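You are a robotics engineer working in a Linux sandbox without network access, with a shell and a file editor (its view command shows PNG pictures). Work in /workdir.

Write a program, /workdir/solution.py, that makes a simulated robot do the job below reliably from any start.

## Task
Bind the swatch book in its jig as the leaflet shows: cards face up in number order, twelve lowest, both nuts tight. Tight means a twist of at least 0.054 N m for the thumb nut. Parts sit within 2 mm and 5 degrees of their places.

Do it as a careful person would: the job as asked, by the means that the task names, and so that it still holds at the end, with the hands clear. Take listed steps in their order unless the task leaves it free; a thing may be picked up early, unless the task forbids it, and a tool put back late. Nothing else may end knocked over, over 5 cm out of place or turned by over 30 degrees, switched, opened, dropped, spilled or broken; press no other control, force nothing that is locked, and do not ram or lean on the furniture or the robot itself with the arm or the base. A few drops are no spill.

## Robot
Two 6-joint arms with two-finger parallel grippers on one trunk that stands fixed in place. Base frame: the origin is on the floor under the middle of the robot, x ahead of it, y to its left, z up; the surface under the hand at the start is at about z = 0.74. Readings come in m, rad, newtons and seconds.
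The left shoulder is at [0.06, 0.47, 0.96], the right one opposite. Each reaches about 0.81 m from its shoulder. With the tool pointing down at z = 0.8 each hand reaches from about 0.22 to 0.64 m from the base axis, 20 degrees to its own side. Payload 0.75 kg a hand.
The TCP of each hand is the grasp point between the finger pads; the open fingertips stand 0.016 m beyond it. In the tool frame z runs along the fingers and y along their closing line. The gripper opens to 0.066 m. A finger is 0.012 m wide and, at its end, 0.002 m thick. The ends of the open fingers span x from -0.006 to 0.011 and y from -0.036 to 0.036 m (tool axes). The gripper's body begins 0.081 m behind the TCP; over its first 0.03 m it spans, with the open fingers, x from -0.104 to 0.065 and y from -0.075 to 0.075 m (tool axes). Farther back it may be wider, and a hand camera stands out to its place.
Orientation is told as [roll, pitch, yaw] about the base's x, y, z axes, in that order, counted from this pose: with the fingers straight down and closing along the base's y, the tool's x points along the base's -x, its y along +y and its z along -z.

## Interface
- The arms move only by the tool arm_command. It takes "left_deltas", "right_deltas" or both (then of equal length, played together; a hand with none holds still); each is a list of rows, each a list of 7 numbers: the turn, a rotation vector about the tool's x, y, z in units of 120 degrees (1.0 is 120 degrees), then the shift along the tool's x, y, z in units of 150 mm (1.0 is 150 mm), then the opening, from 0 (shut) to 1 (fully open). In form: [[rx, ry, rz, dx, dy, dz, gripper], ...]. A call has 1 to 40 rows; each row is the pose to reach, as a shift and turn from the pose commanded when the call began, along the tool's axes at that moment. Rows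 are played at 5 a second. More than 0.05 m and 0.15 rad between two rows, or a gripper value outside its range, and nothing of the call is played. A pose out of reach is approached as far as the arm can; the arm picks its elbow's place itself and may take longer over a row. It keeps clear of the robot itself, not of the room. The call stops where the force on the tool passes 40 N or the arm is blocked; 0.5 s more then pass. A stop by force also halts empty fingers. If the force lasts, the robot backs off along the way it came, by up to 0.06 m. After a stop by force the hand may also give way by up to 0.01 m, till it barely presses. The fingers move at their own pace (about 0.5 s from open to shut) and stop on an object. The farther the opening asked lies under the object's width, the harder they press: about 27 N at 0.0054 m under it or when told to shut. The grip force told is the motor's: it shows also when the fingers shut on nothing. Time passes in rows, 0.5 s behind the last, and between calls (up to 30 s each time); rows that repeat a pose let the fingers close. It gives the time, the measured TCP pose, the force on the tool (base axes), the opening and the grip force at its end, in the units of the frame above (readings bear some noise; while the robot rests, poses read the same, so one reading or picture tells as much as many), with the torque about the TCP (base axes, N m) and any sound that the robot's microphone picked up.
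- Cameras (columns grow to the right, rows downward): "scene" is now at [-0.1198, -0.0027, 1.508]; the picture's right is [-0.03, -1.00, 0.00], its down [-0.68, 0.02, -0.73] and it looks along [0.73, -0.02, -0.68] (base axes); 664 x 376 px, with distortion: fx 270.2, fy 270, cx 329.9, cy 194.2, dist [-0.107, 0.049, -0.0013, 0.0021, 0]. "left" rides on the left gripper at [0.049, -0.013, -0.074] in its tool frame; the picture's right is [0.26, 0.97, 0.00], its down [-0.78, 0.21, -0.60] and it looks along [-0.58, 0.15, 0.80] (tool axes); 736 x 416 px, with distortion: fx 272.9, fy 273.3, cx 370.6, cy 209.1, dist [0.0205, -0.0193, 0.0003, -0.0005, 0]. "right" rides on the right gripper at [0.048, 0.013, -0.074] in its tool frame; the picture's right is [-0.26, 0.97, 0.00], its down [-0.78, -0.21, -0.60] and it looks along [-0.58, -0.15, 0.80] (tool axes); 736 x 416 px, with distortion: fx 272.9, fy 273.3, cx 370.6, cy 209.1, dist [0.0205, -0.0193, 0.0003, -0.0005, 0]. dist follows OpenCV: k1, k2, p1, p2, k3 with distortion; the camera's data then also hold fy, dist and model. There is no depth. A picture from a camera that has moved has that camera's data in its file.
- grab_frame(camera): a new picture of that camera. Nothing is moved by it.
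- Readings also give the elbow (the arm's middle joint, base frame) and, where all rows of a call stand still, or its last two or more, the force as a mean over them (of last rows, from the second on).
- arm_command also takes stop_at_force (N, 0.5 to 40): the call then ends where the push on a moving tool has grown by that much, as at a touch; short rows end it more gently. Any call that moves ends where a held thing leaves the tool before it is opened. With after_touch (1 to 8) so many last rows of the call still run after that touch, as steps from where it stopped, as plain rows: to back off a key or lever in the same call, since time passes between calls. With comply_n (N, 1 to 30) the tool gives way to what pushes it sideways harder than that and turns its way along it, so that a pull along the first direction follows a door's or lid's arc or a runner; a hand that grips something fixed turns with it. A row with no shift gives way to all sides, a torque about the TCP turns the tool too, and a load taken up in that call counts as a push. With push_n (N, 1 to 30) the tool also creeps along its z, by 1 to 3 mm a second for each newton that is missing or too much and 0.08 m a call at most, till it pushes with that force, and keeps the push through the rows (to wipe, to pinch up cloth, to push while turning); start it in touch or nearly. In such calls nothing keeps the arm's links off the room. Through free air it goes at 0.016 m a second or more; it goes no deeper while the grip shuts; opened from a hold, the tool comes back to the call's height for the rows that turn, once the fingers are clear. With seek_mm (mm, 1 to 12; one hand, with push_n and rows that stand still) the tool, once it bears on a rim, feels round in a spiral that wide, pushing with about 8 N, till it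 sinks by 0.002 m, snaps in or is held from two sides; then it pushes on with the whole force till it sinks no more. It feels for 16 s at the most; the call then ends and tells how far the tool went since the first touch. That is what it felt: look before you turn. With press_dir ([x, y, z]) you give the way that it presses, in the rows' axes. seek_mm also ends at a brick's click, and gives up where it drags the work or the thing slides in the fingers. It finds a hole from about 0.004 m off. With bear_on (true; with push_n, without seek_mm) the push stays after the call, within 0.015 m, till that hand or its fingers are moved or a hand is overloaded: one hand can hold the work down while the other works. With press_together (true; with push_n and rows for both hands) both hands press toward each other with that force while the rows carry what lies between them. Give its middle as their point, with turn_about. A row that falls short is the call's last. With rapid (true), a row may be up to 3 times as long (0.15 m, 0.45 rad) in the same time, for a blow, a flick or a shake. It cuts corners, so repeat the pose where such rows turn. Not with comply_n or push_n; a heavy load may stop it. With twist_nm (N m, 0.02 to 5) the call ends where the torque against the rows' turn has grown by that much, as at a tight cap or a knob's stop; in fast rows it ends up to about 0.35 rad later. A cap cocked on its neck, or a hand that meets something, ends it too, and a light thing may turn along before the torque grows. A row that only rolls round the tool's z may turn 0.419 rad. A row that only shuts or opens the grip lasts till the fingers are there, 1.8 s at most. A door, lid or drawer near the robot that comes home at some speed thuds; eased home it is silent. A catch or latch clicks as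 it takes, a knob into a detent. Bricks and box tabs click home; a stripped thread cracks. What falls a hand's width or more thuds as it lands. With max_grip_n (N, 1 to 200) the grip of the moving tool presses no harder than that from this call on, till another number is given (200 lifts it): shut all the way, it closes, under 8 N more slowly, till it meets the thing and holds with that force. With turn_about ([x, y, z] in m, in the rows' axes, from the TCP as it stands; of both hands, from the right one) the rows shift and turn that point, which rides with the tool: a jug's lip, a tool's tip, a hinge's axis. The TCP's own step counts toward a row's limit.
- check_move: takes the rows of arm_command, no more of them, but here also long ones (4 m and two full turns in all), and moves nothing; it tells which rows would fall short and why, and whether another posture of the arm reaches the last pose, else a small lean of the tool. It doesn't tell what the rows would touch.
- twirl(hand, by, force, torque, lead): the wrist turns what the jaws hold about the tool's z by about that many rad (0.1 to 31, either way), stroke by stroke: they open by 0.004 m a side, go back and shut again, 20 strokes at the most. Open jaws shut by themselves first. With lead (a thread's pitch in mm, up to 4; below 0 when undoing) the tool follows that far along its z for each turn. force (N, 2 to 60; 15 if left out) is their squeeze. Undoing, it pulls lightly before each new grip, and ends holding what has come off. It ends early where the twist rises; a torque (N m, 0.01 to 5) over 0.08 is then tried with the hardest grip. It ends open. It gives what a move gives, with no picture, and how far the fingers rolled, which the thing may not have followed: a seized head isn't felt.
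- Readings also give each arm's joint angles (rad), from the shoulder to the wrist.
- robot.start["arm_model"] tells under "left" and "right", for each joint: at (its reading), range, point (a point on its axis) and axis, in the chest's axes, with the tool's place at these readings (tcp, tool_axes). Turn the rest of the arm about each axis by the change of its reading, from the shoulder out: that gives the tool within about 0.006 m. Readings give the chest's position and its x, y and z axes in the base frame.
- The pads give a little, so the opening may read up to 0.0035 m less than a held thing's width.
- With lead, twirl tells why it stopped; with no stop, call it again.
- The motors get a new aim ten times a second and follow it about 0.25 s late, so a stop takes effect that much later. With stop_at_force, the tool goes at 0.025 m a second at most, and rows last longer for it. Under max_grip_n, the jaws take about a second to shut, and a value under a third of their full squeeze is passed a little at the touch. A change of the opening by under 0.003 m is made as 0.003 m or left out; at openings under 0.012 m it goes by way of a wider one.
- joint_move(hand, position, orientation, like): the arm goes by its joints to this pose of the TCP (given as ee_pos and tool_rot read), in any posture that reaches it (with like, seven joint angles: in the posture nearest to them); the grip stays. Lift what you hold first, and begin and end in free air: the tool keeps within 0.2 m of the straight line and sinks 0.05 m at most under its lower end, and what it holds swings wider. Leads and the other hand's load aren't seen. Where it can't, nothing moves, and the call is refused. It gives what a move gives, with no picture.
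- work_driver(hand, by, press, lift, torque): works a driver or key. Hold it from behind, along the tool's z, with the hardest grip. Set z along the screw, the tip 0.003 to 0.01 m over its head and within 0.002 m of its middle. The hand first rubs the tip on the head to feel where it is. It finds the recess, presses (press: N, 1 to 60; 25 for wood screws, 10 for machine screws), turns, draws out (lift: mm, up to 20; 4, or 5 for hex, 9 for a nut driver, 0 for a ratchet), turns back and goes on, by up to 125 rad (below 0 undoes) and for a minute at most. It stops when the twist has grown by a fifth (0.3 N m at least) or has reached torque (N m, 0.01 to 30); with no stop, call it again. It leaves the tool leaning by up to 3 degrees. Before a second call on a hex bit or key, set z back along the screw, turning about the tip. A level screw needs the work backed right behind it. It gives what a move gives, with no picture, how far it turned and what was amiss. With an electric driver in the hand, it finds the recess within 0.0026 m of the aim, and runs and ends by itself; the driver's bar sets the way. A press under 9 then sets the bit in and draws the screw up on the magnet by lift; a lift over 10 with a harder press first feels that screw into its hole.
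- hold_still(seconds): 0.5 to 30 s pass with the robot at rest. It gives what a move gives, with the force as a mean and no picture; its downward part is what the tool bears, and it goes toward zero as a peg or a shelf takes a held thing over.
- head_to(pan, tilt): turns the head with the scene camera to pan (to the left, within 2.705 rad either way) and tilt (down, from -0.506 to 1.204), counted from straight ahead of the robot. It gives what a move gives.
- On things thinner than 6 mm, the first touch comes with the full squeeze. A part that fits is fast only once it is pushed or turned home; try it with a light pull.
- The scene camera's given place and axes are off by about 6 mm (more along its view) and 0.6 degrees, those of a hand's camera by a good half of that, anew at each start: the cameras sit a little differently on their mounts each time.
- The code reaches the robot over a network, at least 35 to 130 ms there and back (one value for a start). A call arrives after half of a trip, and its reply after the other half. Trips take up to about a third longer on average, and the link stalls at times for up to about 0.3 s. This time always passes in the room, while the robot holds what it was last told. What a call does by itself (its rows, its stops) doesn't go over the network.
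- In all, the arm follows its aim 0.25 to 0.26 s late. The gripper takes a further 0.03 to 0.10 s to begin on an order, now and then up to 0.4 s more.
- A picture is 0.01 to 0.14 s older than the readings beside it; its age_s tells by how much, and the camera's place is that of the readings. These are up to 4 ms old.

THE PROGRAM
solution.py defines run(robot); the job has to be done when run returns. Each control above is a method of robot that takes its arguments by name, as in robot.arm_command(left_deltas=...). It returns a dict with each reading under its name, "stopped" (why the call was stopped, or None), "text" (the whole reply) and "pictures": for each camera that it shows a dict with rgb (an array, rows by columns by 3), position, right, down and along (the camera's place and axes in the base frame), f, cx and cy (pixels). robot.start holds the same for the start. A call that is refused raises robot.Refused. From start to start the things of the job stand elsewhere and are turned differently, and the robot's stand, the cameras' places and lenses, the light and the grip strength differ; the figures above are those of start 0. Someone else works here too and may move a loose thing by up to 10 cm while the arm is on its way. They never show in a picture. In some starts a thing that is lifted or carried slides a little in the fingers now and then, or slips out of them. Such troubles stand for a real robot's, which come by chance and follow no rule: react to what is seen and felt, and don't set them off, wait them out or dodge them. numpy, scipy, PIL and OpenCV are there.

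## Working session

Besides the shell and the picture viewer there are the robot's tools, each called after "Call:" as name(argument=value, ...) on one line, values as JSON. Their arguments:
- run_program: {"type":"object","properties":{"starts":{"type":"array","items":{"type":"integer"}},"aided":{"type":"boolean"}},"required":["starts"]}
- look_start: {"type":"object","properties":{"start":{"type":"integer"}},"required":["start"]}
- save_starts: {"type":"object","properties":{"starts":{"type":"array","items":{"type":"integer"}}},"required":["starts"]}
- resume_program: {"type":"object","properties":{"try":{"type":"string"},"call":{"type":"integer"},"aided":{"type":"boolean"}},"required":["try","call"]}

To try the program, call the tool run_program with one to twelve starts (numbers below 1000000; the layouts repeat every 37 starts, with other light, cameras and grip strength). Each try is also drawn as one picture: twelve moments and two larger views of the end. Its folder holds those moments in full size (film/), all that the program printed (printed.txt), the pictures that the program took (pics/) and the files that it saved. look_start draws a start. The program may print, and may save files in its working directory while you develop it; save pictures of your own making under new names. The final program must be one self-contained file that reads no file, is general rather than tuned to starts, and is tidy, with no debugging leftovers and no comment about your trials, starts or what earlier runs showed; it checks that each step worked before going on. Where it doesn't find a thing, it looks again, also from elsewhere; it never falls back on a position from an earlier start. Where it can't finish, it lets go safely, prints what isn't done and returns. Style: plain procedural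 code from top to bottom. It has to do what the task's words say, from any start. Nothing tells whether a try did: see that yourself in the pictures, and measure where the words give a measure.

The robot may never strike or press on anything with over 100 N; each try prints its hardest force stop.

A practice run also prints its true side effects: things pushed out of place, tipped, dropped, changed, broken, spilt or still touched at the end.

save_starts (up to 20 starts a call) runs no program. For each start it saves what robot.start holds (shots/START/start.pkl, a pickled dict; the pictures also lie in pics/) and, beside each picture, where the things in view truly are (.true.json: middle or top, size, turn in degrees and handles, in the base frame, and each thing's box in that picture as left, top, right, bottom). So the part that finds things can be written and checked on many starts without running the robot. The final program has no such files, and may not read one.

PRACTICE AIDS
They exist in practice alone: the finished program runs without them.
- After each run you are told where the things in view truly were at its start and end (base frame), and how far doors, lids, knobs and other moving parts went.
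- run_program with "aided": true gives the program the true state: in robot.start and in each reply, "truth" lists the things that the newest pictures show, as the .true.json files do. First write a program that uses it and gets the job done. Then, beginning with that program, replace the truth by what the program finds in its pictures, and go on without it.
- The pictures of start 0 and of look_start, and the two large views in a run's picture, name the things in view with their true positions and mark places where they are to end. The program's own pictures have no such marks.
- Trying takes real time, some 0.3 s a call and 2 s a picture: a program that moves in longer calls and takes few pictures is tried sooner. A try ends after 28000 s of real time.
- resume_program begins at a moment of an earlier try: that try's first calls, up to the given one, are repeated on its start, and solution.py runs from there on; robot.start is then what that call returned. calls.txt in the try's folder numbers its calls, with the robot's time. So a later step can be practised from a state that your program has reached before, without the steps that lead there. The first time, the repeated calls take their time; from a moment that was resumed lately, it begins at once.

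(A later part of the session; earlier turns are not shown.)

```bash
cd /workdir; cat src/d_shapes.py src/f_find.py
```

```text
# ---------------------------------------------------------------- the things of the job

LENGTH, WIDTH, THICK = 130 * MM, 56 * MM, 3 * MM                # of cards and covers
HOLES = np.array([[54, 18, 0], [54, -18, 0]]) * MM
HOLE_RADIUS = 3.25 * MM
POST_HEIGHT, POST_RADIUS = 50 * MM, 2.5 * MM
BAR_THICK, NUT_HEIGHT, NUT_RADIUS = 4 * MM, 10 * MM, 7.5 * MM
JIG_BASE, JIG_BED, JIG_WALLS = 18 * MM, 10 * MM, 16 * MM        # the base's height, and heights over the base
BOARD_TOP, RAIL_TOP = TABLE + 6 * MM, TABLE + 14 * MM
ON_RAILS = RAIL_TOP + THICK

# Rectangles in a part's frame: x from, x to, y from, y to.
PLATE = np.array([-LENGTH, LENGTH, -WIDTH, WIDTH]) / 2
SWATCH = np.array([-37, 39, -23.2, 12.8]) * MM
COVER_PICTURE = np.array([-56.5, 0, -20.4, 20.4]) * MM
BAR_PLATE = np.array([-9, 9, -28, 28]) * MM
BAR_EDGE = np.array([-2, 2, -28, 28]) * MM
JIG_PLATE = np.array([-85, 85, -60, 60]) * MM
JIG_STRIPE = np.array([76, 81, -34, 34]) * MM


def inside(x, y, box, margin=0.0):
    return (x > box[0] - margin) & (x < box[1] + margin) & (y > box[2] - margin) & (y < box[3] + margin)


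def hole_edges(holes):
    return np.vstack([ring_edge(hole, HOLE_RADIUS, 16) for hole in holes])


def nut_edges(eye):
    return [cylinder_edges(-UP * 0.3 * MM, NUT_RADIUS, NUT_HEIGHT - 0.6 * MM, eye, 32),
            ring_edge(np.zeros(3), NUT_RADIUS - 0.5 * MM, 32), ring_edge(np.zeros(3), POST_RADIUS + 0.2 * MM, 16)]


def lying_nut_edges(eye):
    """The outline of a lying nut's round side; its faces mirror the room and hardly show."""
    angles = np.arctan2(eye[2] + NUT_RADIUS, eye[1]) + np.linspace(-80, 80, 9) * DEG
    arc = (NUT_RADIUS - 0.3 * MM) * np.stack([0 * angles, np.cos(angles), np.sin(angles)], 1) - UP * NUT_RADIUS
    corners = np.vstack([arc + (4.5 * MM, 0, 0), arc[::-1] - (4.5 * MM, 0, 0)])
    return [np.vstack([line_edge(a, b, 1 * MM) for a, b in zip(corners, np.roll(corners, -1, 0))])]


def post_edges(eye, posts=HOLES, stack=0.0):
    """The outline of the back cover's posts above a stack of that height."""
    height = POST_HEIGHT - 0.5 * MM
    return np.vstack([cylinder_edges(post + UP * height, POST_RADIUS, height - stack, eye, 12) for post in posts])


def stripe_edges(eye):
    """The outline of the jig's red stripe, as far as the wall beside it leaves it in sight."""
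    edges, share = box_edges(*JIG_STRIPE, spacing=2 * MM), JIG_WALLS / max(eye[2], 2 * JIG_WALLS)
    shown_from = (73 * MM - eye[0] * share) / (1 - share)
    return edges[(edges[:, 0] > shown_from) & (shown_from < JIG_STRIPE[1] - 1.5 * MM)]


def card_pattern(x, y):
    ink = inside(x, y, SWATCH) * np.interp(x, SWATCH[:2] * (1, -0.4), (0.3, 0.7))
    ink += 0.25 * inside(x, y, np.array([-61, -44, -14, 9]) * MM)
    return 0.4 + 0.6 * inside(x, y, PLATE) - ink, inside(x, y, PLATE, 7 * MM)


def jig_pattern(x, y):
    counts = inside(x, y, JIG_PLATE, 12 * MM) & ~inside(x, y, PLATE, 4 * MM)
    return 0.4 * inside(x, y, JIG_PLATE) + inside(x, y, JIG_STRIPE), counts


def bar_pattern(x, y):
    return inside(x, y, BAR_PLATE) * 1.0, inside(x, y, BAR_PLATE, 4 * MM) & (np.hypot(x, abs(y) - 18 * MM) > 4 * MM)


def nut_pattern(x, y):
    r = np.hypot(x, y)
    return (r < NUT_RADIUS) * np.where(r < 3 * MM, 0.6, 1.0), r < NUT_RADIUS + 6 * MM


def finger_shape(opening):
    edges = np.vstack([line_edge(b, a, 2 * MM) for a, b in FINGER_EDGES + (0, opening / 2, 0)])
    return Record(channels=["dark"], edges=lambda eye: [np.vstack([edges, flipped(edges) * (1, -1, 1, 1, -1, 1)])])


def posts_shape(posts, stack):
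    return Record(channels=["colour"], edges=lambda eye: [post_edges(eye, posts, stack)])


def barred_posts_shape(posts, stack):
    """The bar on the posts, in the back cover's frame.  Brass hardly shows on brass, so its holes stand for them."""
    def rims(eye):
        rings = [(post, ring_edge(post + UP * stack, HOLE_RADIUS, 40)) for post in posts]
        return np.vstack([ring[unit(ring[:, :2] - post[:2]) @ unit((eye - post)[:2]) > -0.35] for post, ring in rings])

    outline = box_edges(*BAR_PLATE + HOLES[0, 0] * np.array([1, 1, 0, 0]), z=stack)
    return Record(channels=["colour", "dark"], edges=lambda eye: [outline, rims(eye)])


def brass_share(view, T, box, tinge=-0.02):
    """How much of a rectangle looks like brass: yellow, or agleam with at least such a tinge of yellow."""
    brass, dark = (patch(view, name, T, box) for name in ("brass", "dark"))
    return ((brass > 0.25) | ((dark < 0.2) & (brass > tinge))).sum() / max(len(brass), 1)


def nut_brass(view, T):
    """How much a nut's face looks like brass about its hole; a white gleam must outshine what is around it."""
    around = np.percentile(np.r_[patch(view, "white", T, rectangle(0, 0, 44, 44)), 0], 75)
    ring = [rectangle(x, y, 3, 3) for x, y in ((5, 0), (0, 5), (-5, 0), (0, -5))]
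    brass, dark, white = (np.hstack([patch(view, name, T, box) for box in ring]) for name in ("brass", "dark", "white"))
    agleam = ((dark < 0.2) & (brass > 0.1)) | ((dark < 0.3) & (brass > -0.02) & (white > around + 0.1))
    return ((brass > 0.25) | agleam).sum() / max(len(brass), 1)


def lone_brass(view, T):
    """How much a lying nut's place looks like brass with none beside it."""
    middle = T @ pose(-UP * NUT_RADIUS)
    beside = [brass_share(view, middle, rectangle(14 * np.cos(yaw), 14 * np.sin(yaw), 5, 5)) for yaw in ALL_ROUND[::3]]
    return brass_share(view, middle, rectangle(0, 0, 7, 9), 0.1) * min(1.0, 1.15 - 1.5 * np.mean(beside))


def navy_share(view, T, box):
    navy = patch(view, "navy", T, box)
    return (navy > 0.15).sum() / max(len(navy), 1)


def corners_of(shape):
    return np.array([(x, y, z) for x in shape.box[:2] for y in shape.box[2:] for z in (0, -shape.thick)])


def rectangle(x, y, length, width):
    return np.array([x - length / 2, x + length / 2, y - width / 2, y + width / 2]) * MM


def grip(x, y, yaw, width, depths, cost=0.0, firm=True, inset=0, room=10, slant=0):
    """Where the fingers go on a part, the camera's side, and how deep under its face they may go, the best first.

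    Only a firm grip serves to put the part into the book.  The tips go on by the inset; room is how much wider they open.
    The hand slants toward the part's x.
    """
    return Record(at=np.array([x, y, 0.0]) * MM, yaw=yaw * DEG, width=width * MM, depths=np.array(depths) * MM, cost=cost,
                  firm=firm, inset=inset * MM, opening=min((width + room) * MM, FULL_OPENING),
                  slant=turn((0, slant * DEG, 0)))


def turns(*yaws, pitches=(0,), depth=0.0):
    """Turns by some yaws and pitches about a point at a depth under a part's face."""
    return [level_pose(0, 0, -depth, yaw * DEG) @ pose(R=turn((0, pitch * DEG, 0))) @ pose(UP * depth)
            for yaw in yaws for pitch in pitches]


# A shape is found by its pattern (values, and where they count) in some channels, on a grid and at some yaws.  It is
# fitted by one set of edges for each of its channels, and known by its stuff.  Its tops are rectangles at some heights.
# A part is lined up by its marks, and may be put down after any of its turns.
ALL_ROUND = np.arange(0, 360, 15) * DEG
PLATE_GRIPS = [grip(x, 0, 0, 56, (6, 4.5, 3), abs(x - 25) / 40) for x in (25, 10, -5, -25)]
CARD = Record(
    pattern=card_pattern, found_in=["white"], radius=80 * MM, grid=4 * MM, yaws=ALL_ROUND, channels=["white"],
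    edges=lambda eye: [np.vstack([box_edges(*PLATE), flipped(hole_edges(HOLES)),
                                  flipped(box_edges(*SWATCH, spacing=5 * MM))])],
    stuff=lambda view, T: 1.0, tops=[(0, PLATE)], box=PLATE, thick=THICK, marks=HOLES, turns=turns(0),
    grips=PLATE_GRIPS, force=10)
FRONT = Record(
    pattern=lambda x, y: (1.0 * inside(x, y, PLATE) - inside(x, y, COVER_PICTURE), inside(x, y, PLATE, 7 * MM)),
    found_in=["only navy", "navy"], radius=80 * MM, grid=4 * MM, yaws=ALL_ROUND, channels=["navy", "white"],
    edges=lambda eye: [box_edges(*PLATE, eye=eye, depth=THICK), box_edges(*COVER_PICTURE)],
    stuff=lambda view, T: navy_share(view, T, rectangle(32, 0, 56, 50)), tops=[(0, PLATE)], box=PLATE,
    thick=THICK, marks=HOLES, turns=turns(0), grips=PLATE_GRIPS, force=10)
BACK = Record(
    pattern=lambda x, y: (1.0 * inside(x, y, PLATE), inside(x, y, PLATE, 10 * MM)),
    found_in=["only navy", "navy"], radius=84 * MM, grid=4 * MM, yaws=ALL_ROUND[:12], channels=["navy", "colour"],
    edges=lambda eye: [box_edges(*PLATE, eye=eye, depth=THICK), post_edges(eye)],
    stuff=lambda view, T: navy_share(view, T, 0.9 * PLATE) ** 2,
    tops=[(0, PLATE)] + [(z * MM, rectangle(54, y, 5, 5)) for y in (18, -18) for z in (20, 35, 50)],
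    box=PLATE, thick=THICK, marks=np.array([(x, y, 0) for x in PLATE[:2] for y in PLATE[2:]]), turns=turns(0),
    grips=[grip(54, 0, yaw, 41, (-28, -36), 0, yaw == 0, 12, 22) for yaw in (0, 180)]
    + [grip(54, y, yaw, 5, (-30, -38), 1.5, False, 12, 18) for y in (18, -18) for yaw in range(0, 360, 30)]
    + [grip(x, 0, yaw, 56, (6, 4.5, 3), 5 - x / 20, False) for x in (20, 5, -10, -25) for yaw in (0, 180)], force=20)
BAR = Record(
    pattern=bar_pattern, found_in=["brass", "dark", "gleam"], radius=35 * MM, grid=2 * MM, yaws=ALL_ROUND[:12],
    channels=["colour", "colour"],
    edges=lambda eye: [box_edges(*BAR_PLATE, eye=eye, depth=BAR_THICK, spacing=2 * MM), hole_edges(HOLES * (0, 1, 0))],
    stuff=lambda view, T: brass_share(view, T, 0.85 * BAR_PLATE), tops=[(0, BAR_PLATE)], box=BAR_PLATE, thick=BAR_THICK,
    marks=HOLES * (0, 1, 0), turns=turns(0, 180),
    grips=[grip(0, y, yaw, 18, (5, 4, 2.5), abs(y) / 8, room=14) for y in (0, 10, -10, 20, -20) for yaw in (90, 270)]
    + [grip(0, 0, yaw, 56, (5, 4, 2.5), 1.5, False) for yaw in (0, 180)], force=20)
STANDING_BAR = Record(                          # the shut fingers go down beside it to push it over
    radius=35 * MM, channels=["colour"], edges=lambda eye: [box_edges(*BAR_EDGE, eye=eye, depth=18 * MM, spacing=2 * MM)],
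    stuff=lambda view, T: brass_share(view, T, 0.85 * BAR_EDGE, 0.1), tops=[(0, BAR_EDGE)], box=BAR_EDGE, thick=18 * MM,
    grips=[grip(x, 0, yaw, 0, (6,), room=0) for x in (13, -13) for yaw in (0, 90, 180, 270)])
NUT = Record(
    pattern=nut_pattern, found_in=["brass", "dark", "white"], radius=14 * MM, grid=1 * MM, yaws=[0.0],
    channels=["colour"] * 3, edges=nut_edges, stuff=nut_brass,
    tops=[(0, rectangle(0, 0, a, b)) for a, b in ((14, 6), (11, 11), (6, 14))], box=rectangle(0, 0, 14, 14),
    thick=NUT_HEIGHT, marks=np.zeros((1, 3)), turns=turns(*range(0, 360, 45)),
    grips=[grip(0, 0, yaw, 14, (7.5, 6, 4.5), room=14) for yaw in range(0, 360, 20)], force=15)
LYING_NUT = Record(                             # it is put down so steeply that it tips onto its face
    radius=14 * MM, channels=["colour"], edges=lying_nut_edges, tops=[(0, rectangle(0, 0, 10, 12))],
    stuff=lone_brass, box=rectangle(0, 0, 10, 14), thick=2 * NUT_RADIUS,
    turns=turns(*range(0, 360, 45), pitches=(65, -65), depth=NUT_RADIUS),
    grips=[grip(0, 0, yaw, 14, (12.5,), room=14) for yaw in (0, 180)]
    + [grip(0, 0, yaw, 10, (10,), 3) for yaw in (90, 270)], force=15)
JIG = Record(
    pattern=jig_pattern, found_in=["red"], radius=120 * MM, grid=4 * MM, yaws=np.arange(0, 360, 10) * DEG,
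    channels=["red", "red"], edges=lambda eye: [box_edges(*JIG_PLATE, eye=eye, depth=JIG_BASE), stripe_edges(eye)],
    stuff=lambda view, T: 1.0, box=JIG_PLATE, thick=JIG_BASE,
    tops=[(0, JIG_PLATE), (JIG_BED, rectangle(0, 0, 130, 48))]
    + [(JIG_WALLS, rectangle(x, 0, 5, 68)) for x in (69.5, -69.5)]
    + [(JIG_WALLS, rectangle(x, y, 14, 4)) for x in (60, -60) for y in (32, -32)],
    grips=[grip(x, 0, yaw, 48, (-1.5,), abs(x) / 30, room=18) for x in (0, 20, -20, 35, -35) for yaw in (0, 180)],
    force=200)
BOOK_GRIPS = [grip(25, 0, yaw, 56, (depth,), 42 - depth) for depth in (42, 34) for yaw in (0, 180)]     # by the front cover
JIG_ENDS = [[grip(69.5 * end, y, yaw, 5, (-11.5,), (y + slant) / 20, room=18, slant=slant * end)    # on the end walls
             for y in (0, 12, 22) for yaw in (90, 270) for slant in (0, 10, 20)] for end in (1, -1)]
JIG_PUSHES = [grip(0, 72, 90, 60, (10,), room=0)]   # both fingers in front of the jig
SLOTS = np.array([150, 82]) * MM                # from card to card on a board
RAILS = [(x + side * 45, y) for x in (75, -75) for y in (123, 41, -41, -123) for side in (1, -1)]
SHORT_RAILS = [(x, y) for x, y in RAILS if y < 100] + [(53, 123), (97, 123)]     # of the board with the covers
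LEAFLET = Record(tops=[(z * MM, rectangle(0, -z / 4 - 50, 340, 100)) for z in (40, 80, 120, 160, 240)], radius=0.25)


def board_shape(rails):
    box = rectangle(0, 0, 300, 322)
    return Record(
        tops=[(0, box)] + [(RAIL_TOP - BOARD_TOP, rectangle(x, y, 8, 44)) for x, y in rails], box=box, radius=0.23,
        channels=["red"], edges=lambda eye: [box_edges(*box, eye=eye, depth=BOARD_TOP - TABLE, spacing=6 * MM)],
        grips=[grip(x, y, yaw, 8, (-2,), abs(x) / 30, room=18) for x, y in rails for yaw in (90, 270)], force=200)


# ---------------------------------------------------------------- finding the things

LEVEL = np.r_[[8 * MM] * 2, 0.7 * MM, [0.4 * DEG] * 2, 6 * DEG]     # doubts of a pose whose height is known,
LOOSE = np.r_[[8 * MM] * 3, [10 * DEG] * 2, 6 * DEG]                # of one that is guessed from a pattern
NEAR = np.r_[[3 * MM] * 2, 1.5 * MM, [2 * DEG] * 2, 3 * DEG]        # and of one that was measured before
FOUND, SURE = 0.71, 0.84                                            # scores from which a fit is believed


def make_thing(name, shape, number=None):
    return Record(name=name, shape=shape, T=None, number=number, placed=False)


def is_that_card(job, views, card, T):
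    """Is the swatch at a pose that of this card rather than of an open one near by?  If it is hidden, the place tells."""
    colours = [colour for view in views if (colour := swatch_colour(view, T)) is not None]
    if not colours:
        return card.T is not None and off_by(T, card.T, HOLES) < 0.03
    rivals = [other for other in job.cards if (not other.placed or other.number == card.number + 1)
              and (other.T is None or norm(other.T[:2, 3] - T[:2, 3]) < 0.11)]
    misses = {other: colour_miss(np.mean(colours, 0), SWATCH_COLOURS[other.number - 1]) for other in rivals + [card]}
    unmoved = card.T is not None and card.T[2, 3] < ON_RAILS + 5 * MM and off_by(T, card.T, HOLES) < 8 * MM
    return misses[card] < min(0.45, min(misses.values()) + 0.1 + unmoved)


def is_taken(job, thing, place):
    """Would a nut at this place be the other nut, or a hole of the bar?"""
    return any(other is not thing and other.T is not None and norm(other.T[2, 3] - place[2]) < 0.03 - 0.02 * other.placed
               and inside(*apply(inv(other.T), place)[:2], other.shape.box, 3 * MM)
               for other in job.nuts + [job.bar] * (not job.bar.placed))


def is_on_picture(job, place):
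    """The flowers on the front cover can pass for brass."""
    return job.front.T is not None and inside(*apply(inv(job.front.T), place)[:2], COVER_PICTURE, 3 * MM)


def gap_under(job, thing, shape, T):
    """Points of a thing's underside, and how far they would be above the ground at a pose."""
    points = 0.8 * footprint(shape, shape.radius / 14) - UP * shape.thick
    return points, apply(T, points)[:, 2] - ground(job, apply(T, points), without=[thing, job.back])


def resting_pose(job, bar, T, margin):
    """The pose near T in which the bar lies as low as it can on what is under it, taken with a margin."""
    level, points = level_pose(*T[:3, 3], yaw_of(T)), footprint(BAR, 3 * MM)
    slopes = np.array(list(itertools.product(np.linspace(-0.6, 0.6, 61), repeat=2)))
    heights = (ground(job, apply(level, points), margin, [bar]) - slopes @ points[:, :2].T).max(1)
    best = np.argmin(heights + 1 * MM * norm(slopes, axis=1))
    return level @ pose(UP * (heights[best] + BAR_THICK - T[2, 3]), turn(turn_onto(UP, np.r_[-slopes[best], 1])))


def lay_bar(job, fit):
    """Pictures hardly tell how the narrow bar is tipped: give its fit the nearest resting pose, or doubt it."""
    rests = [resting_pose(job, job.bar, fit.T, margin) for margin in (-2.5 * MM, 0, 2 * MM)]
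    misses = [off_by(rest, fit.T, corners_of(BAR)) for rest in rests]
    if min(misses) < 3.5 * MM:
        fit.T = rests[np.argmin(misses)]
    else:
        fit.score *= 0.93


def likelihood(job, thing, shape, T):
    """A factor that favours poses in which a thing lies flat and borne, and makes up for a lying nut's faint outline."""
    points, gap = gap_under(job, thing, shape, T)
    if T[2, 3] < TABLE - 8 * MM or (thing in job.nuts and is_taken(job, thing, T[:3, 3])):
        return 0.0
    if np.median(gap) < -2.5 * MM or (shape.box is not PLATE and is_on_picture(job, T[:3, 3])):
        return 0.8
    borne = points[np.abs(gap) < 1.8 * MM, :2]
    if len(borne) and tilt_of(T) < 2.5 * DEG and np.all(borne.min(0) * borne.max(0) <= 0):
        return 1.06 if shape is LYING_NUT else 1.0
    on_post = job.back.placed and norm(apply(inv(job.back.T), T[:3, 3])[:2] - HOLES[:, :2], axis=1).min() < 4 * MM
    return 0.85 if thing in job.nuts and not on_post else 0.94


def fit_thing(job, views, thing, guess, doubt, close=False, shape=None):
    """Fit a thing to the views from a guess, and give the fit a score between 0 and 1."""
    holder, shape = next((arm for arm in job.arms if arm.held is thing), None), shape or thing.shape
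    if thing in job.nuts and tilt_of(guess) < 5 * DEG:
        doubt = np.r_[doubt[:3], np.minimum(doubt[3:5], 0.7 * DEG), 20 * DEG if shape is LYING_NUT else 0.1 * DEG]
    fit = fit_edges(views, shape, guess, doubt, close, holder.T[:3, :3] if holder else np.eye(3))
    stuff = 1.0 if holder else max(shape.stuff(view, fit.T) for view in views)
    enough = 0.15 if holder else 0.25 if close else 0.45
    fit.shape, fit.score = shape, fit.support * min(1.0, fit.seen / enough) * min(1.0, stuff / 0.75)
    if fit.score > 0.3 and not holder and thing is not job.jig:
        if shape is BAR and fit.T[2, 3] < ON_RAILS + 15 * MM:
            lay_bar(job, fit)
        fit.score *= not thing.number or is_that_card(job, views, thing, fit.T)
        fit.score *= 1.0 if thing.placed else likelihood(job, thing, shape, fit.T)
    return fit


def fit_both_ways(job, views, thing, shape, guess):
    """Fits from a guess as it is, and from where its line of sight has the thing lying flat."""
    flat, ray = level_pose(*guess[:3, 3], yaw_of(guess)), guess[:3, 3] - views[-1].T[:3, 3]
    if thing is job.jig or thing.placed:
        return [fit_thing(job, views, thing, shifted(flat, *ray * (height_of(job, thing) - flat[2, 3]) / ray[2]), LEVEL)]
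    for _ in range(2):
        flat = shifted(flat, *-ray * np.percentile(gap_under(job, thing, shape, flat)[1], 8) / ray[2])
    return [fit_thing(job, views, thing, T, doubt, shape=shape) for T, doubt in ((guess, LOOSE), (flat, LEVEL))]


def height_of(job, thing):
    return TABLE + JIG_BASE if thing is job.jig else thing.T[2, 3]


def accept(thing, fit):
    """Take a fit as a thing's pose; what is in the book keeps its height and tilt."""
    if thing.placed:
        move_along([thing], thing.T, fit.T)
    else:
        thing.T, thing.shape = fit.T, fit.shape


def ranked(fits):
    return sorted(fits, key=lambda fit: -fit.score)


def look_for(job, view, thing, centre, span):
    """The fits of a thing in a view within span of a centre, the best first."""
    shape, known = NUT if thing in job.nuts else BAR if thing is job.bar else thing.shape, thing is job.jig or thing.placed
    areas = [((*centre[:2], height_of(job, thing) if known else TABLE + 11 * MM), span)]
    if not known and job.jig.T is not None and norm(job.jig.T[:2, 3] - centre[:2]) < span + 0.08:
        levels = [job.back.T[2, 3] + z + shape.thick for z in (stack_height(job), POST_HEIGHT)] if job.back.placed else []
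        areas += [((*job.jig.T[:2, 3], z), 0.08) for z in levels + [TABLE + 30 * MM]]
    guesses = [guess @ level_pose(0, 0, 0, yaw) for area in areas for name in shape.found_in
               for guess in find_pattern(view, shape, name, *area)[:8 if thing.number else 4]
               for yaw in (0, np.pi)[:1 + (shape in (BACK, JIG))]]
    guesses = sorted((T for T in guesses if shape.stuff(view, T) > 0.15), key=lambda T: -shape.stuff(view, T))
    fits = ranked(fit for guess in guesses for fit in fit_both_ways(job, [view], thing, shape, guess))
    if not known and not any(fit.score > SURE for fit in fits):
        tilts = [pose(R=turn(np.array(way) * 16 * DEG)) for way in ((1, 0, 0), (-1, 0, 0), (0, 1, 0), (0, -1, 0))]
        starts = guesses[:2] + [fit.T for fit in fits[:2]]
        fits += [fit_thing(job, [view], thing, T @ tilt, LOOSE, shape=shape) for T in starts for tilt in tilts]
        if shape is NUT and span < 0.05 and not any(fit.score > FOUND for fit in fits):
            fits += [fit for T in starts for yaw in ALL_ROUND[:12:2]
                     for fit in fit_both_ways(job, [view], thing, LYING_NUT, level_pose(*T[:3, 3], yaw))]
        if shape is BAR and span < 0.05 and not any(fit.score > FOUND for fit in fits):
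            standing = [fit_both_ways(job, [view], thing, STANDING_BAR, T @ pose((x * MM, 0, 0)))[1]
                        for T in starts for x in (-8, -4, 0, 4, 8)]
            fits += [fit for fit in standing if fit.score > 0.9]
    return ranked(fits)


def view_of(job, arm, thing):
    """A picture from a hand's camera, without the posts and the bar where they stand in front of a thing."""
    view = hand_view(arm)
    if job.back.placed and thing.shape in (CARD, FRONT, BAR):
        for hole in HOLES:
            mask_out(view, apply(job.back.T, [hole + (x * 4 * MM, y * 4 * MM, z) for x in (1, -1) for y in (1, -1)
                                              for z in (stack_height(job), POST_HEIGHT)]), 2)
    if job.bar.placed and thing is job.front:
        mask_out(view, apply(job.bar.T, corners_of(BAR)), 3)
    return view


def sight(job, view, thing):
    """Measure a thing anew at or near the place where it is believed to be, and tell if it is there."""
    fits = [fit_thing(job, [view], thing, thing.T, NEAR if thing.shape.box is PLATE and not thing.placed else LEVEL, True)]
    if fits[0].score < SURE:
        fits[0].score += 0.03
        if thing.shape in (BAR, BACK) and not thing.placed:
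            fits.append(fit_thing(job, [view], thing, thing.T, np.r_[LOOSE[:2], 3 * MM, LOOSE[3:]], True))
        fits = ranked(fits + look_for(job, view, thing, thing.T[:3, 3], 0.03))
    as_expected = fits[0].shape is thing.shape and off_by(fits[0].T, thing.T, np.zeros(3)) < 2.5 * MM
    if fits[0].score + 0.06 * as_expected < FOUND:
        return False
    accept(thing, fits[0])
    return True


def nearer_arm(job, point):
    return min(job.arms, key=lambda arm: norm(arm.shoulder - point))


def close_look(job, thing, near, span, least=FOUND):
    """Look for a thing near a pose from two sides.  Gives the score if it was found with at least that, or else zero.

    The jig is looked at from the side of its stripe.
    """
    point, views, fits = near[:3, 3], [], []
    arm = nearer_arm(job, apply(near, (0.3, 0, 0)) if thing is job.jig else point)
    distance = 0.13 + 0.75 * min(thing.shape.radius, 0.1) + 0.8 * max(0.0, span - 0.04)
    for swing in (-30 * DEG, 35 * DEG):
        travel(job, arm, view_pose(arm, point, facing_yaw(arm, point) + swing, distance))
        views.append(view_of(job, arm, thing))
        fits = ranked(fits + look_for(job, views[-1], thing, point, span)[:3])
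        if fits and fits[0].score > 0.6:
            point = fits[0].T[:3, 3]
    joint = [fit for single in fits[:5] for fit in fit_both_ways(job, views, thing, single.shape, single.T)]
    if thing.T is not None and not least > FOUND:
        joint.append(fit_thing(job, views, thing, thing.T, LEVEL, True))
    for fit in ranked(joint) + [fit for fit in fits if fit.score > SURE]:
        if fit.score > least:
            accept(thing, fit)
            return fit.score
    return 0.0


def is_worth_a_look(fit, examined):
    """Is a fit promising, and better than any that was examined at its place?"""
    return fit.score > 0.48 and not any(fit.shape is old.shape and fit.score < old.score + 0.1
                                        and off_by(fit.T, old.T, np.zeros(3)) < 15 * MM for old in examined)


def search(job, things, near):
    """Look over the table, beginning near a point, until all of the things are found."""
    if not things:
        return
    scores, examined = {thing: FOUND for thing in things}, {thing: [] for thing in things}
    spots = [np.array([x, y, TABLE]) for x in (0.28, 0.42, 0.56, 0.68) for y in np.arange(-0.55, 0.56, 0.22)]
    spots = sorted((spot for spot in spots if ground(job, spot[None], 0.03) < FREE_AIR), key=lambda spot: norm(spot - near))
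    for swing in (0, 60 * DEG):
        for spot in spots:
            arm = nearer_arm(job, spot)
            travel(job, arm, view_pose(arm, spot, facing_yaw(arm, spot) + swing, 0.25))
            view = view_of(job, arm, things[0])
            for thing in [thing for thing in things if scores[thing] < SURE]:
                promising = (fit for fit in look_for(job, view, thing, spot, 0.2) if is_worth_a_look(fit, examined[thing]))
                for fit in itertools.islice(promising, 2):
                    if scores[thing] < SURE:
                        examined[thing].append(fit)
                        scores[thing] = close_look(job, thing, fit.T, 0.03, scores[thing]) or scores[thing]
            if min(scores.values()) >= SURE:
                return
        if min(scores.values()) > FOUND:
            return
    raise Lost("not found: " + ", ".join(thing.name for thing in things if scores[thing] == FOUND))


def locate(job, thing):
    """Find a thing again that is not where it was."""
    height = np.clip(thing.T[2, 3], TABLE, ground(job, thing.T[None, :3, 3], 0.02, [thing])[0] + 0.02)
    near = shifted(thing.T, z=height - thing.T[2, 3])
    if not (close_look(job, thing, near, 0.04) or close_look(job, thing, near, 0.15)):
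        search(job, [thing], near[:3, 3])


def move_along(things, before, after):
    """Shift and turn things over the table as one of them has gone from one pose to another."""
    slide = level_pose(*after[:2, 3], 0, yaw_of(after)) @ inv(level_pose(*before[:2, 3], 0, yaw_of(before)))
    for thing in things:
        thing.T = slide @ thing.T


def book_of(job):
    return [job.jig] + [part for part in job.parts if part.placed]


def board_under(job, thing):
    return next((board for board in job.boards if thing.T[2, 3] > BOARD_TOP + 2 * MM
                 and inside(*apply(inv(board.T), thing.T[:3, 3])[:2], board.shape.box)), None)


def with_load(job, carrier):
    """The jig or a board, and the parts on it."""
    if carrier is job.jig:
        return book_of(job)
    return [carrier] + [part for part in job.parts if not part.placed and board_under(job, part) is carrier]


def locate_board(job, board):
    """Measure a board anew by the outline of its nearer half; what lies on it has gone along."""
    arm, point = nearer_arm(job, board.T[:3, 3]), board.T[:3, 3] - (0.1, 0, 0)
    travel(job, arm, view_pose(arm, point, facing_yaw(arm, point), 0.3))
    view, doubt = hand_view(arm), np.r_[[15 * MM] * 2, 0.5 * MM, [0.2 * DEG] * 2, 4 * DEG]
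    fits = [fit_edges([view], board.shape, shifted(board.T, x, y), doubt, True)
            for x, y in itertools.product((0, 0.02, -0.02), repeat=2)]
    fit = max(fits, key=lambda fit: fit.support - off_by(fit.T, board.T))
    if fit.support > 0.55 and fit.seen > 0.2:
        move_along(with_load(job, board), board.T, fit.T)


def locate_book(job):
    """Find the jig again, by the uppermost sheet in it if there is one."""
    top = [thing for thing in book_of(job) if thing.shape not in (BAR, NUT)][-1]
    before = top.T
    if close_look(job, top, before, 0.04) or close_look(job, top, before, 0.15):
        after, top.T = top.T, before
        move_along(book_of(job), before, after)
```

```bash
cd /workdir; cat t45.py; cat dev.py; cat off.py; cat main_two.py; cat main_drop.py; ls runs | tail -12
```

```text
from off import *
import re
ims=[]
def crop(run,k,r=30):
    v=V(run,k);m=[m for m in v.marks if m[0] in('NUT','LYING_NUT')][-1];u=project(v,apply(m[1],[0,0,-.005])).round().astype(int)
    im=cv2.copyMakeBorder(v.lens['rgb'],r,r,r,r,0)[u[1]:u[1]+2*r,u[0]:u[0]+2*r]
    im=cv2.resize(im,(270,270),interpolation=cv2.INTER_CUBIC);cv2.putText(im,f'{run[-3:]} {k}',(4,264),0,.5,(255,0,255),1);return im
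for run in ('047_start306','047_start304'):
    ks=[k for k,d in enumerate(LOG(run)['views']) if any(m[0] in('NUT','LYING_NUT') for m in d['marks'])]
    print(ks[:40])
    for k in ([k for k in ks if k<216][-18:] if run[-1]=='6' else [k for k in ks if k>100][:6]): ims.append(crop(run,k,36 if LOG(run)['views'][k]['tag']=='fit_in_hand' else 24))
grid(ims,6,'pics/m.png')
# dev hooks: record views, compare with truth, checkpoints
import sys,pickle,time,copy,traceback,inspect
sys.path.insert(0,'/workdir')
import book
from book import *
np.set_printoptions(precision=2,suppress=True,linewidth=200)
NAMES='lemon ochre orange scarlet rose violet ultramarine turquoise sap burnt slate lamp'.split()
CAP=[2600,14000];VIEWS=[];TAG=[''];CALLS=[0];TR={};NOW=[0.0];CK={};T0=time.time()
def log(*a): print(f'[{CALLS[0]} {NOW[0]:.0f}s r{time.time()-T0:.0f} v{len(VIEWS)-1}]',*a,file=open('log.txt','a'))
def hook(name):
    def deco(f):
        old=getattr(book,name);new=lambda *a,**k:f(old,*a,**k);setattr(book,name,new);globals()[name]=new;return new
    return deco
@hook('hand_view')
def _(old,arm):
    v=old(arm)
    VIEWS.append(dict(side=arm.side,q=arm.q,T=v.T,tool=arm.T,opening=arm.opening,lens={k:x for k,x in v.lens.items() if k!='rgb'},png=cv2.imencode('.png',v.lens['rgb'])[1],free=cv2.imencode('.png',v.free)[1],t=arm.reply['t'],tag=inspect.stack()[2].function,marks=[]))
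    return v
SH={k:getattr(book,k) for k in'CARD FRONT BACK BAR NUT LYING_NUT JIG STANDING_BAR'.split()}
def shname(s): return next(k for k,v in SH.items() if v is s)
def desc(T): return f'{T[:3,3]*1e3-(0,0,740)} y{np.degrees(yaw_of(T)):.1f} t{np.degrees(tilt_of(T)):.1f}'
def tru(thing):
    t=TR.get(NAMES[thing.number-1] if thing.number else {'jig':'binding'}.get(thing.name,thing.name.split()[0]))
    return f" true {np.array(t['centre'])*1e3-(0,0,740)} y{(t['yaw']+360)%360-180:.1f} t{t.get('tilt')}" if t else ''
BEST=[None]
@hook('fit_thing')
def _(old,job,views,thing,*a,**k):
    f=old(job,views,thing,*a,**k)
    if BEST[0] is None or f.score>=BEST[0].score: BEST[0]=f
    return f
def best(thing):
    f=BEST[0];BEST[0]=None
    if f is None: return 'none'
    VIEWS[-1]['marks'].append((shname(f.shape),f.T));return f's{f.score:.2f}/{f.support:.2f}/{f.seen:.2f}'+' LYING'*(f.shape is LYING_NUT)+' STANDING'*(f.shape is STANDING_BAR)
@hook('sight')
def _(old,job,view,thing):
    BEST[0]=None;was=thing.T;r=old(job,view,thing);log('sight',thing.name,r,best(thing),desc(thing.T),'d',(thing.T-was)[:3,3]*1e3,tru(thing),swatch_colour(view,thing.T) if thing.number else '');return r
@hook('close_look')
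def _(old,job,thing,*a):
    BEST[0]=None;r=old(job,thing,*a);log('close',thing.name,f'{r:.2f}',best(thing),desc(thing.T) if r else a[0][:3,3],tru(thing));return r
@hook('fit_in_hand')
def _(old,job,arm):
    BEST[0]=None;was=arm.in_hand
    try: return old(job,arm)
    finally: d=difference(arm.in_hand,was);log('inhand',best(arm.held),'d',d[:3]*1e3,np.degrees(d[3:]),f'open {arm.opening*1e3:.1f} F{arm.reply[arm.side+"_gripper_force"]}')
@hook('sight_posts')
def _(old,job,view):
    was=job.back.T;EF.clear();r=old(job,view);VIEWS[-1]['marks'].append((stack_height(job),job.back.T));P=free_posts(job).mean(0)
    log('posts',r,'d',(apply(job.back.T,P)-apply(was,P))*1e3,f'y{np.degrees(yaw_of(job.back.T)):.1f} z{job.back.T[2,3]*1e3-740:.1f}',' '.join(f'{f.support:.2f}/{f.seen:.1f}' for f in EF));return r
EF=[]
@hook('fit_edges')
def _(old,*a,**k):
    f=old(*a,**k);EF.append(f);del EF[:-5];return f
@hook('turn_nut')
def _(old,arm,nut,angle,tw,lead):
    n=len(tw);z=arm.T[2,3]
    try: r=old(arm,nut,angle,tw,lead);return r
    finally: log(f'turn seat {angle*1e3-740:.1f} idle {np.median(tw[:n]):.3f}',np.array(tw[n:]),f'nut {desc(nut.T)} tips {z*1e3-755.5:.1f}->{arm.T[2,3]*1e3-755.5:.1f} xy',(apply(arm.T,NUT_AXIS)[:2]-nut.T[:2,3])*1e3,'lead',lead[:2]*1e3)
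@hook('grip_nut')
def _(old,job,arm,nut,level):
    BEST[0]=None;was=nut.T;old(job,arm,nut,level);log('gripnut',best(nut),'d',(nut.T-was)[:3,3]*1e3,'in tool',(apply(inv(arm.T),nut.T[:3,3])-NUT_AXIS)[:2]*1e3)
@hook('roll')
def _(old,arm,a,*b):
    z=arm.T[2,3];r=old(arm,a,*b)
    if arm.held: log(f'roll {a:.1f} twist {r:.2f} dz {(arm.T[2,3]-z)*1e3:.1f} nut',desc(arm.T@arm.in_hand))
    return r
@hook('roll_to')
def _(old,arm,a,w):
    T=arm.T;old(arm,a,w);log('rollback drift',(apply(arm.T,NUT_AXIS)-apply(T,NUT_AXIS))*1e3,'rest',arm.rest/DEG,'bias',arm.bias/DEG)
@hook('comes_along')
def _(old,job,arm):
    T=arm.T;r=old(job,arm);log('PULL',r,(arm.T-T)[:3,3]*1e3);return r
@hook('step_to_seat')
def _(old,job):
    r=old(job);log('POCKET',r[:3]*1e3,r[3:]/DEG,'UP'*int(rides_up(job.front.T)),tru(job.front),tru(job.jig));return r
@hook('shove')
def _(old,arm,way):
    r=old(arm,way);log('shove',np.array(way)*1e3,r*1e3);return r
@hook('lose_aim')
def _(old,arm):
    log('ADRIFT',arm.side,inspect.stack()[4].function,inspect.stack()[5].function,desc(arm.T),str(arm.reply.get('stopped') or arm.reply.get('text'))[:100].replace('\n',' '));old(arm)
CR=[]
@hook('creep')
def _(old,arm,goal,*a,**k):
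    old(arm,goal,*a,**k);CR.append((arm.T,(arm.q-joints_for(arm,goal,arm.q))/DEG))
@hook('settle')
def _(old,arm,goal,tol=1.5e-3,points=TIP,tries=6):
    c=CALLS[0];CR.clear();r=old(arm,goal,tol,points,tries)
    if len(CR)>8: log('slow',arm.side,' '.join(f'{off_by(goal,T,points,(1,1,.4))*1e3:.1f}' for T,q in CR),'q',np.array([q for T,q in CR]).round(2).tolist(),'slack',arm.slack/DEG)
    if tol<1.3e-3: log(f'settle {CALLS[0]-c} calls',(apply(arm.T,points)-apply(goal,points)).reshape(-1,3).mean(0)*1e3)
    return r
@hook('lower')
def _(old,arm,goal,*a):
    c=CALLS[0];old(arm,goal,*a)
    log(f'lower {CALLS[0]-c}',(apply(arm.T,TIP)-apply(goal,TIP))*1e3)
def said(*a):
    print(*a);log('TROUBLE',*a)
book.print=said
@hook('recover')
def _(old,job,thing):
    checkpoint(job,'upset',thing);old(job,thing)
@hook('reach_for')
def _(old,job,thing,g):
    log('TAKE',thing.name,g.arm.side,f'cost{getattr(g,"total",0):.1f} lean{np.degrees(tilt_of(g.hand)):.0f} at',apply(g.hand,TIP)*1e3,f'w{getattr(g,"width",0)*1e3:.0f} o{g.opening*1e3:.0f}');old(job,thing,g)
def save(**k): pickle.dump(dict(views=VIEWS,ck=CK,truth=TR,**k),open('log.pkl','wb'))
def load_view(d):
    v=make_view(dict(d['lens'],rgb=cv2.imdecode(d['png'],1)),d['T']);v.free=cv2.imdecode(d['free'],0);v.tool=d['tool'];v.q=d['q'];v.opening=d['opening'];v.side=d['side'];v.tag=d.get('tag');v.marks=d.get('marks',[]);return v
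def truth(r): return {t['name'].split()[0]:t for t in r.get('truth',[])}
def armstate(arm): return {k:copy.deepcopy(v) for k,v in vars(arm).items() if k not in('robot','reply','held','grasp','sightings','fingers','view')}
def checkpoint(job,name,upset=None):
    CK[CALLS[0]]=dict(arms=[armstate(a) for a in job.arms],things={t.name:(t.T,t.placed) for t in job.things},lying=[t.name for t in job.nuts if t.shape is LYING_NUT],
        held=[(a.held.name,{k:v for k,v in vars(a.grasp).items() if k!='arm'}) if a.held else None for a in job.arms],
        homes={t.name:T for t,T in job.homes.items()},upset=upset and upset.name,more={k:v for k,v in vars(job).items() if isinstance(v,(np.ndarray,float,int))})
    log('CHECKPOINT',name,f'real {time.time()-T0:.0f}s')
    if name=='upset' or name in('found','spine bar'): save()
def restore(robot,run,call,start=None):
    c=pickle.load(open(f'/workdir/runs/{run}/log.pkl','rb'))['ck'][call]
    r=Record(start=pickle.load(open('/workdir/shots/0/start.pkl','rb')));job=make_job(r);by={t.name:t for t in job.things}
    for a,s,h in zip(job.arms,c['arms'],c['held']):
        vars(a).update(s);a.robot=robot;a.reply={'t':0,a.side+'_gripper_force':0}
        if h: a.held=by[h[0]];a.grasp=Record(arm=a,**h[1])
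    for n,(T,p) in c['things'].items(): by[n].T,by[n].placed=T,p
    for n in c.get('lying',[]): by[n].shape=LYING_NUT
    job.homes={by[n]:T for n,T in c.get('homes',{}).items()};job.upset=by.get(c.get('upset'));vars(job).update(c['more']);CALLS[0]=call
    return job
def watch(robot):
    TR.update(truth(robot.start))
    for name in'arm_command grab_frame twirl hold_still joint_move'.split():
        def w(f):
            def g(**k):
                if CALLS[0]>CAP[0] or time.time()-T0>CAP[1]: raise RuntimeError('cap')
                CALLS[0]+=1;r=f(**k);TR.update(truth(r));NOW[0]=r.get('t',NOW[0]);return r
            return g
        setattr(robot,name,w(getattr(robot,name)))

def failed():
    log(traceback.format_exc());print(traceback.format_exc().splitlines()[-1])
@hook('locate_board')
def _(old,job,b):
    was=b.T;old(job,b);log('BOARD',b.name,(b.T-was)[:2,3]*1e3,f'{(yaw_of(b.T)-yaw_of(was))/DEG:.1f}')
@hook('survey')
def _(old,arms):
    r=old(arms);a,b=({s.card for s in arm.sightings} for arm in arms);log('SURVEY',len(r),'common',len(a&b));return r
# offline replay helpers
from show import *
import dev
dev.log=lambda *a:None
_L={}
def LOG(run):
    if run not in _L: _L.clear();_L[run]=pickle.load(open(f'/workdir/runs/{run}/log.pkl','rb'))
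    return _L[run]
def job_at(run,call):
    L=LOG(run);c=max([k for k in L['ck'] if k<=call] or [min(L['ck'])]);job=restore(None,run,c);job.by={t.name:t for t in job.things};return job
def V(run,k): return load_view(LOG(run)['views'][k])
def replay(job,run,ks,f,*a):
    vs=[V(run,k) for k in ks];it=iter(vs);VIEWS.append(dict(marks=[]))
    book.travel=lambda *a:None;book.hand_view=lambda arm:next(it)
    return f(job,*a),vs
import glob,json
VIEWS.append(dict(marks=[]))
def P(job,run,n,opening=.03):
    "view of picture n of a standalone run, with the calibration in job"
    f=glob.glob(f'/workdir/runs/{run}/pics/{n:03d}_*.png')[0];side=f.split('_')[-1][:-4];p=json.load(open(f[:-3]+'json'));arm=job.arms[side=='right']
    T=camera_pose(p)@inv(arm.nominal_mount);q=arm.home.copy()
    away=wrist_centre(T)-arm.shoulder;sense=np.sign(arm.axes[0,2]);q[0]=sense*np.arctan2(away[1],away[0]);q[5]=-sense*roll_and_lean(arm,T)[0]
    arm.q=inverse(arm,T,q);arm.T=true_pose(arm,arm.q);arm.opening=opening;assert off_by(T,forward(arm,arm.q)[0])<1e-3
    arm.robot=Record(grab_frame=lambda camera:dict(pictures={camera:dict(p,rgb=cv2.imread(f)[...,::-1].copy())}))
    return HV(arm)
HV=book.hand_view
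def preplay(job,run,ns,f,*a,opening=.03):
    it=iter(ns);vs=[];book.travel=lambda *a:None
    def hv(arm): vs.append(P(job,run,next(it),opening));return vs[-1]
    book.hand_view=hv;return f(job,*a),vs
import sys,os
sys.path.insert(0,'/workdir')
from dev import *
def run(robot):
    watch(robot)
    try:
        if robot.start['t']<600:
            job=restore(robot,'040_start197',159);recover(job,job.upset)
            persist(job,job.jig,draw_jig,attempts=8);checkpoint(job,'drawn');log(desc(job.jig.T),tru(job.jig))
            persist(job,job.back,fit_part,job.back);checkpoint(job,'back')
        else:
            job=restore(robot,'040_start164',1284)
            persist(job,job.jig,square_book,job.nuts[1],attempts=3);checkpoint(job,'squared')
        for thing in job.homes:
            persist(job,thing,push_back,thing,attempts=3);checkpoint(job,'back '+thing.name)
        persist(job,None,withdraw,attempts=3);log('DONE');print('DONE')
    except Exception:
        failed()
        try: withdraw(job)
        except Exception: pass
    finally:
        save()
import sys,os
sys.path.insert(0,'/workdir')
from dev import *
RESUME=None
def drop(job,nut,lean,height):
    g=plan_grasp(job,nut,grasps(job,nut),[nut.T],True)
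    if not g: put_aside(job,nut);raise Moved('')
    pick(job,nut,g);arm=g.arm
    spot=min((s for c,s in free_spots(job,nut,0)),key=lambda s:norm(s[:2,3]-(job.boards[1].T[:2,3]-(.1,0))))
    T=shifted(spot,z=height)@inv(arm.in_hand);p=apply(T,TIP)
    T=pose(p,turn(T[:3,1]*lean*DEG))@pose(-p)@T
    travel(job,arm,T);let_go(arm);log('DROPPED',lean,height,desc(nut.T))
def stand(job,nut):
    if nut.shape is LYING_NUT: put_aside(job,nut)
    if nut.shape is LYING_NUT: raise Moved('still lying')
def run(robot):
    watch(robot);job=restore(robot,*RESUME) if RESUME else make_job(robot);bad=[];CAP[:]=700,1200
    try:
        persist(job,None,find_things,attempts=2);checkpoint(job,'found')
        for nut,lean,h in zip(job.nuts*3,(35,0,-35,40,20,-40),(.04,.07,.05,.03,.06,.02)):
            try:
                persist(job,nut,drop,nut,lean,h,attempts=3);recover(job,nut);log('LANDED',shname(nut.shape),desc(nut.T))
                persist(job,nut,stand,nut,attempts=5);log('NOW',shname(nut.shape),desc(nut.T))
            except Trouble as t: bad.append(str(t));log('FAILED',t);free_hands(job);break
        persist(job,None,withdraw,attempts=3);log('DONE');print('DONE',bad)
    except Exception:
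        failed()
    finally:
        save()
042_start164
043_start197
044_start300
044_start301
044_start302
044_start303
046_start301
046_start303
047_start304
047_start305
047_start306
047_start307
```

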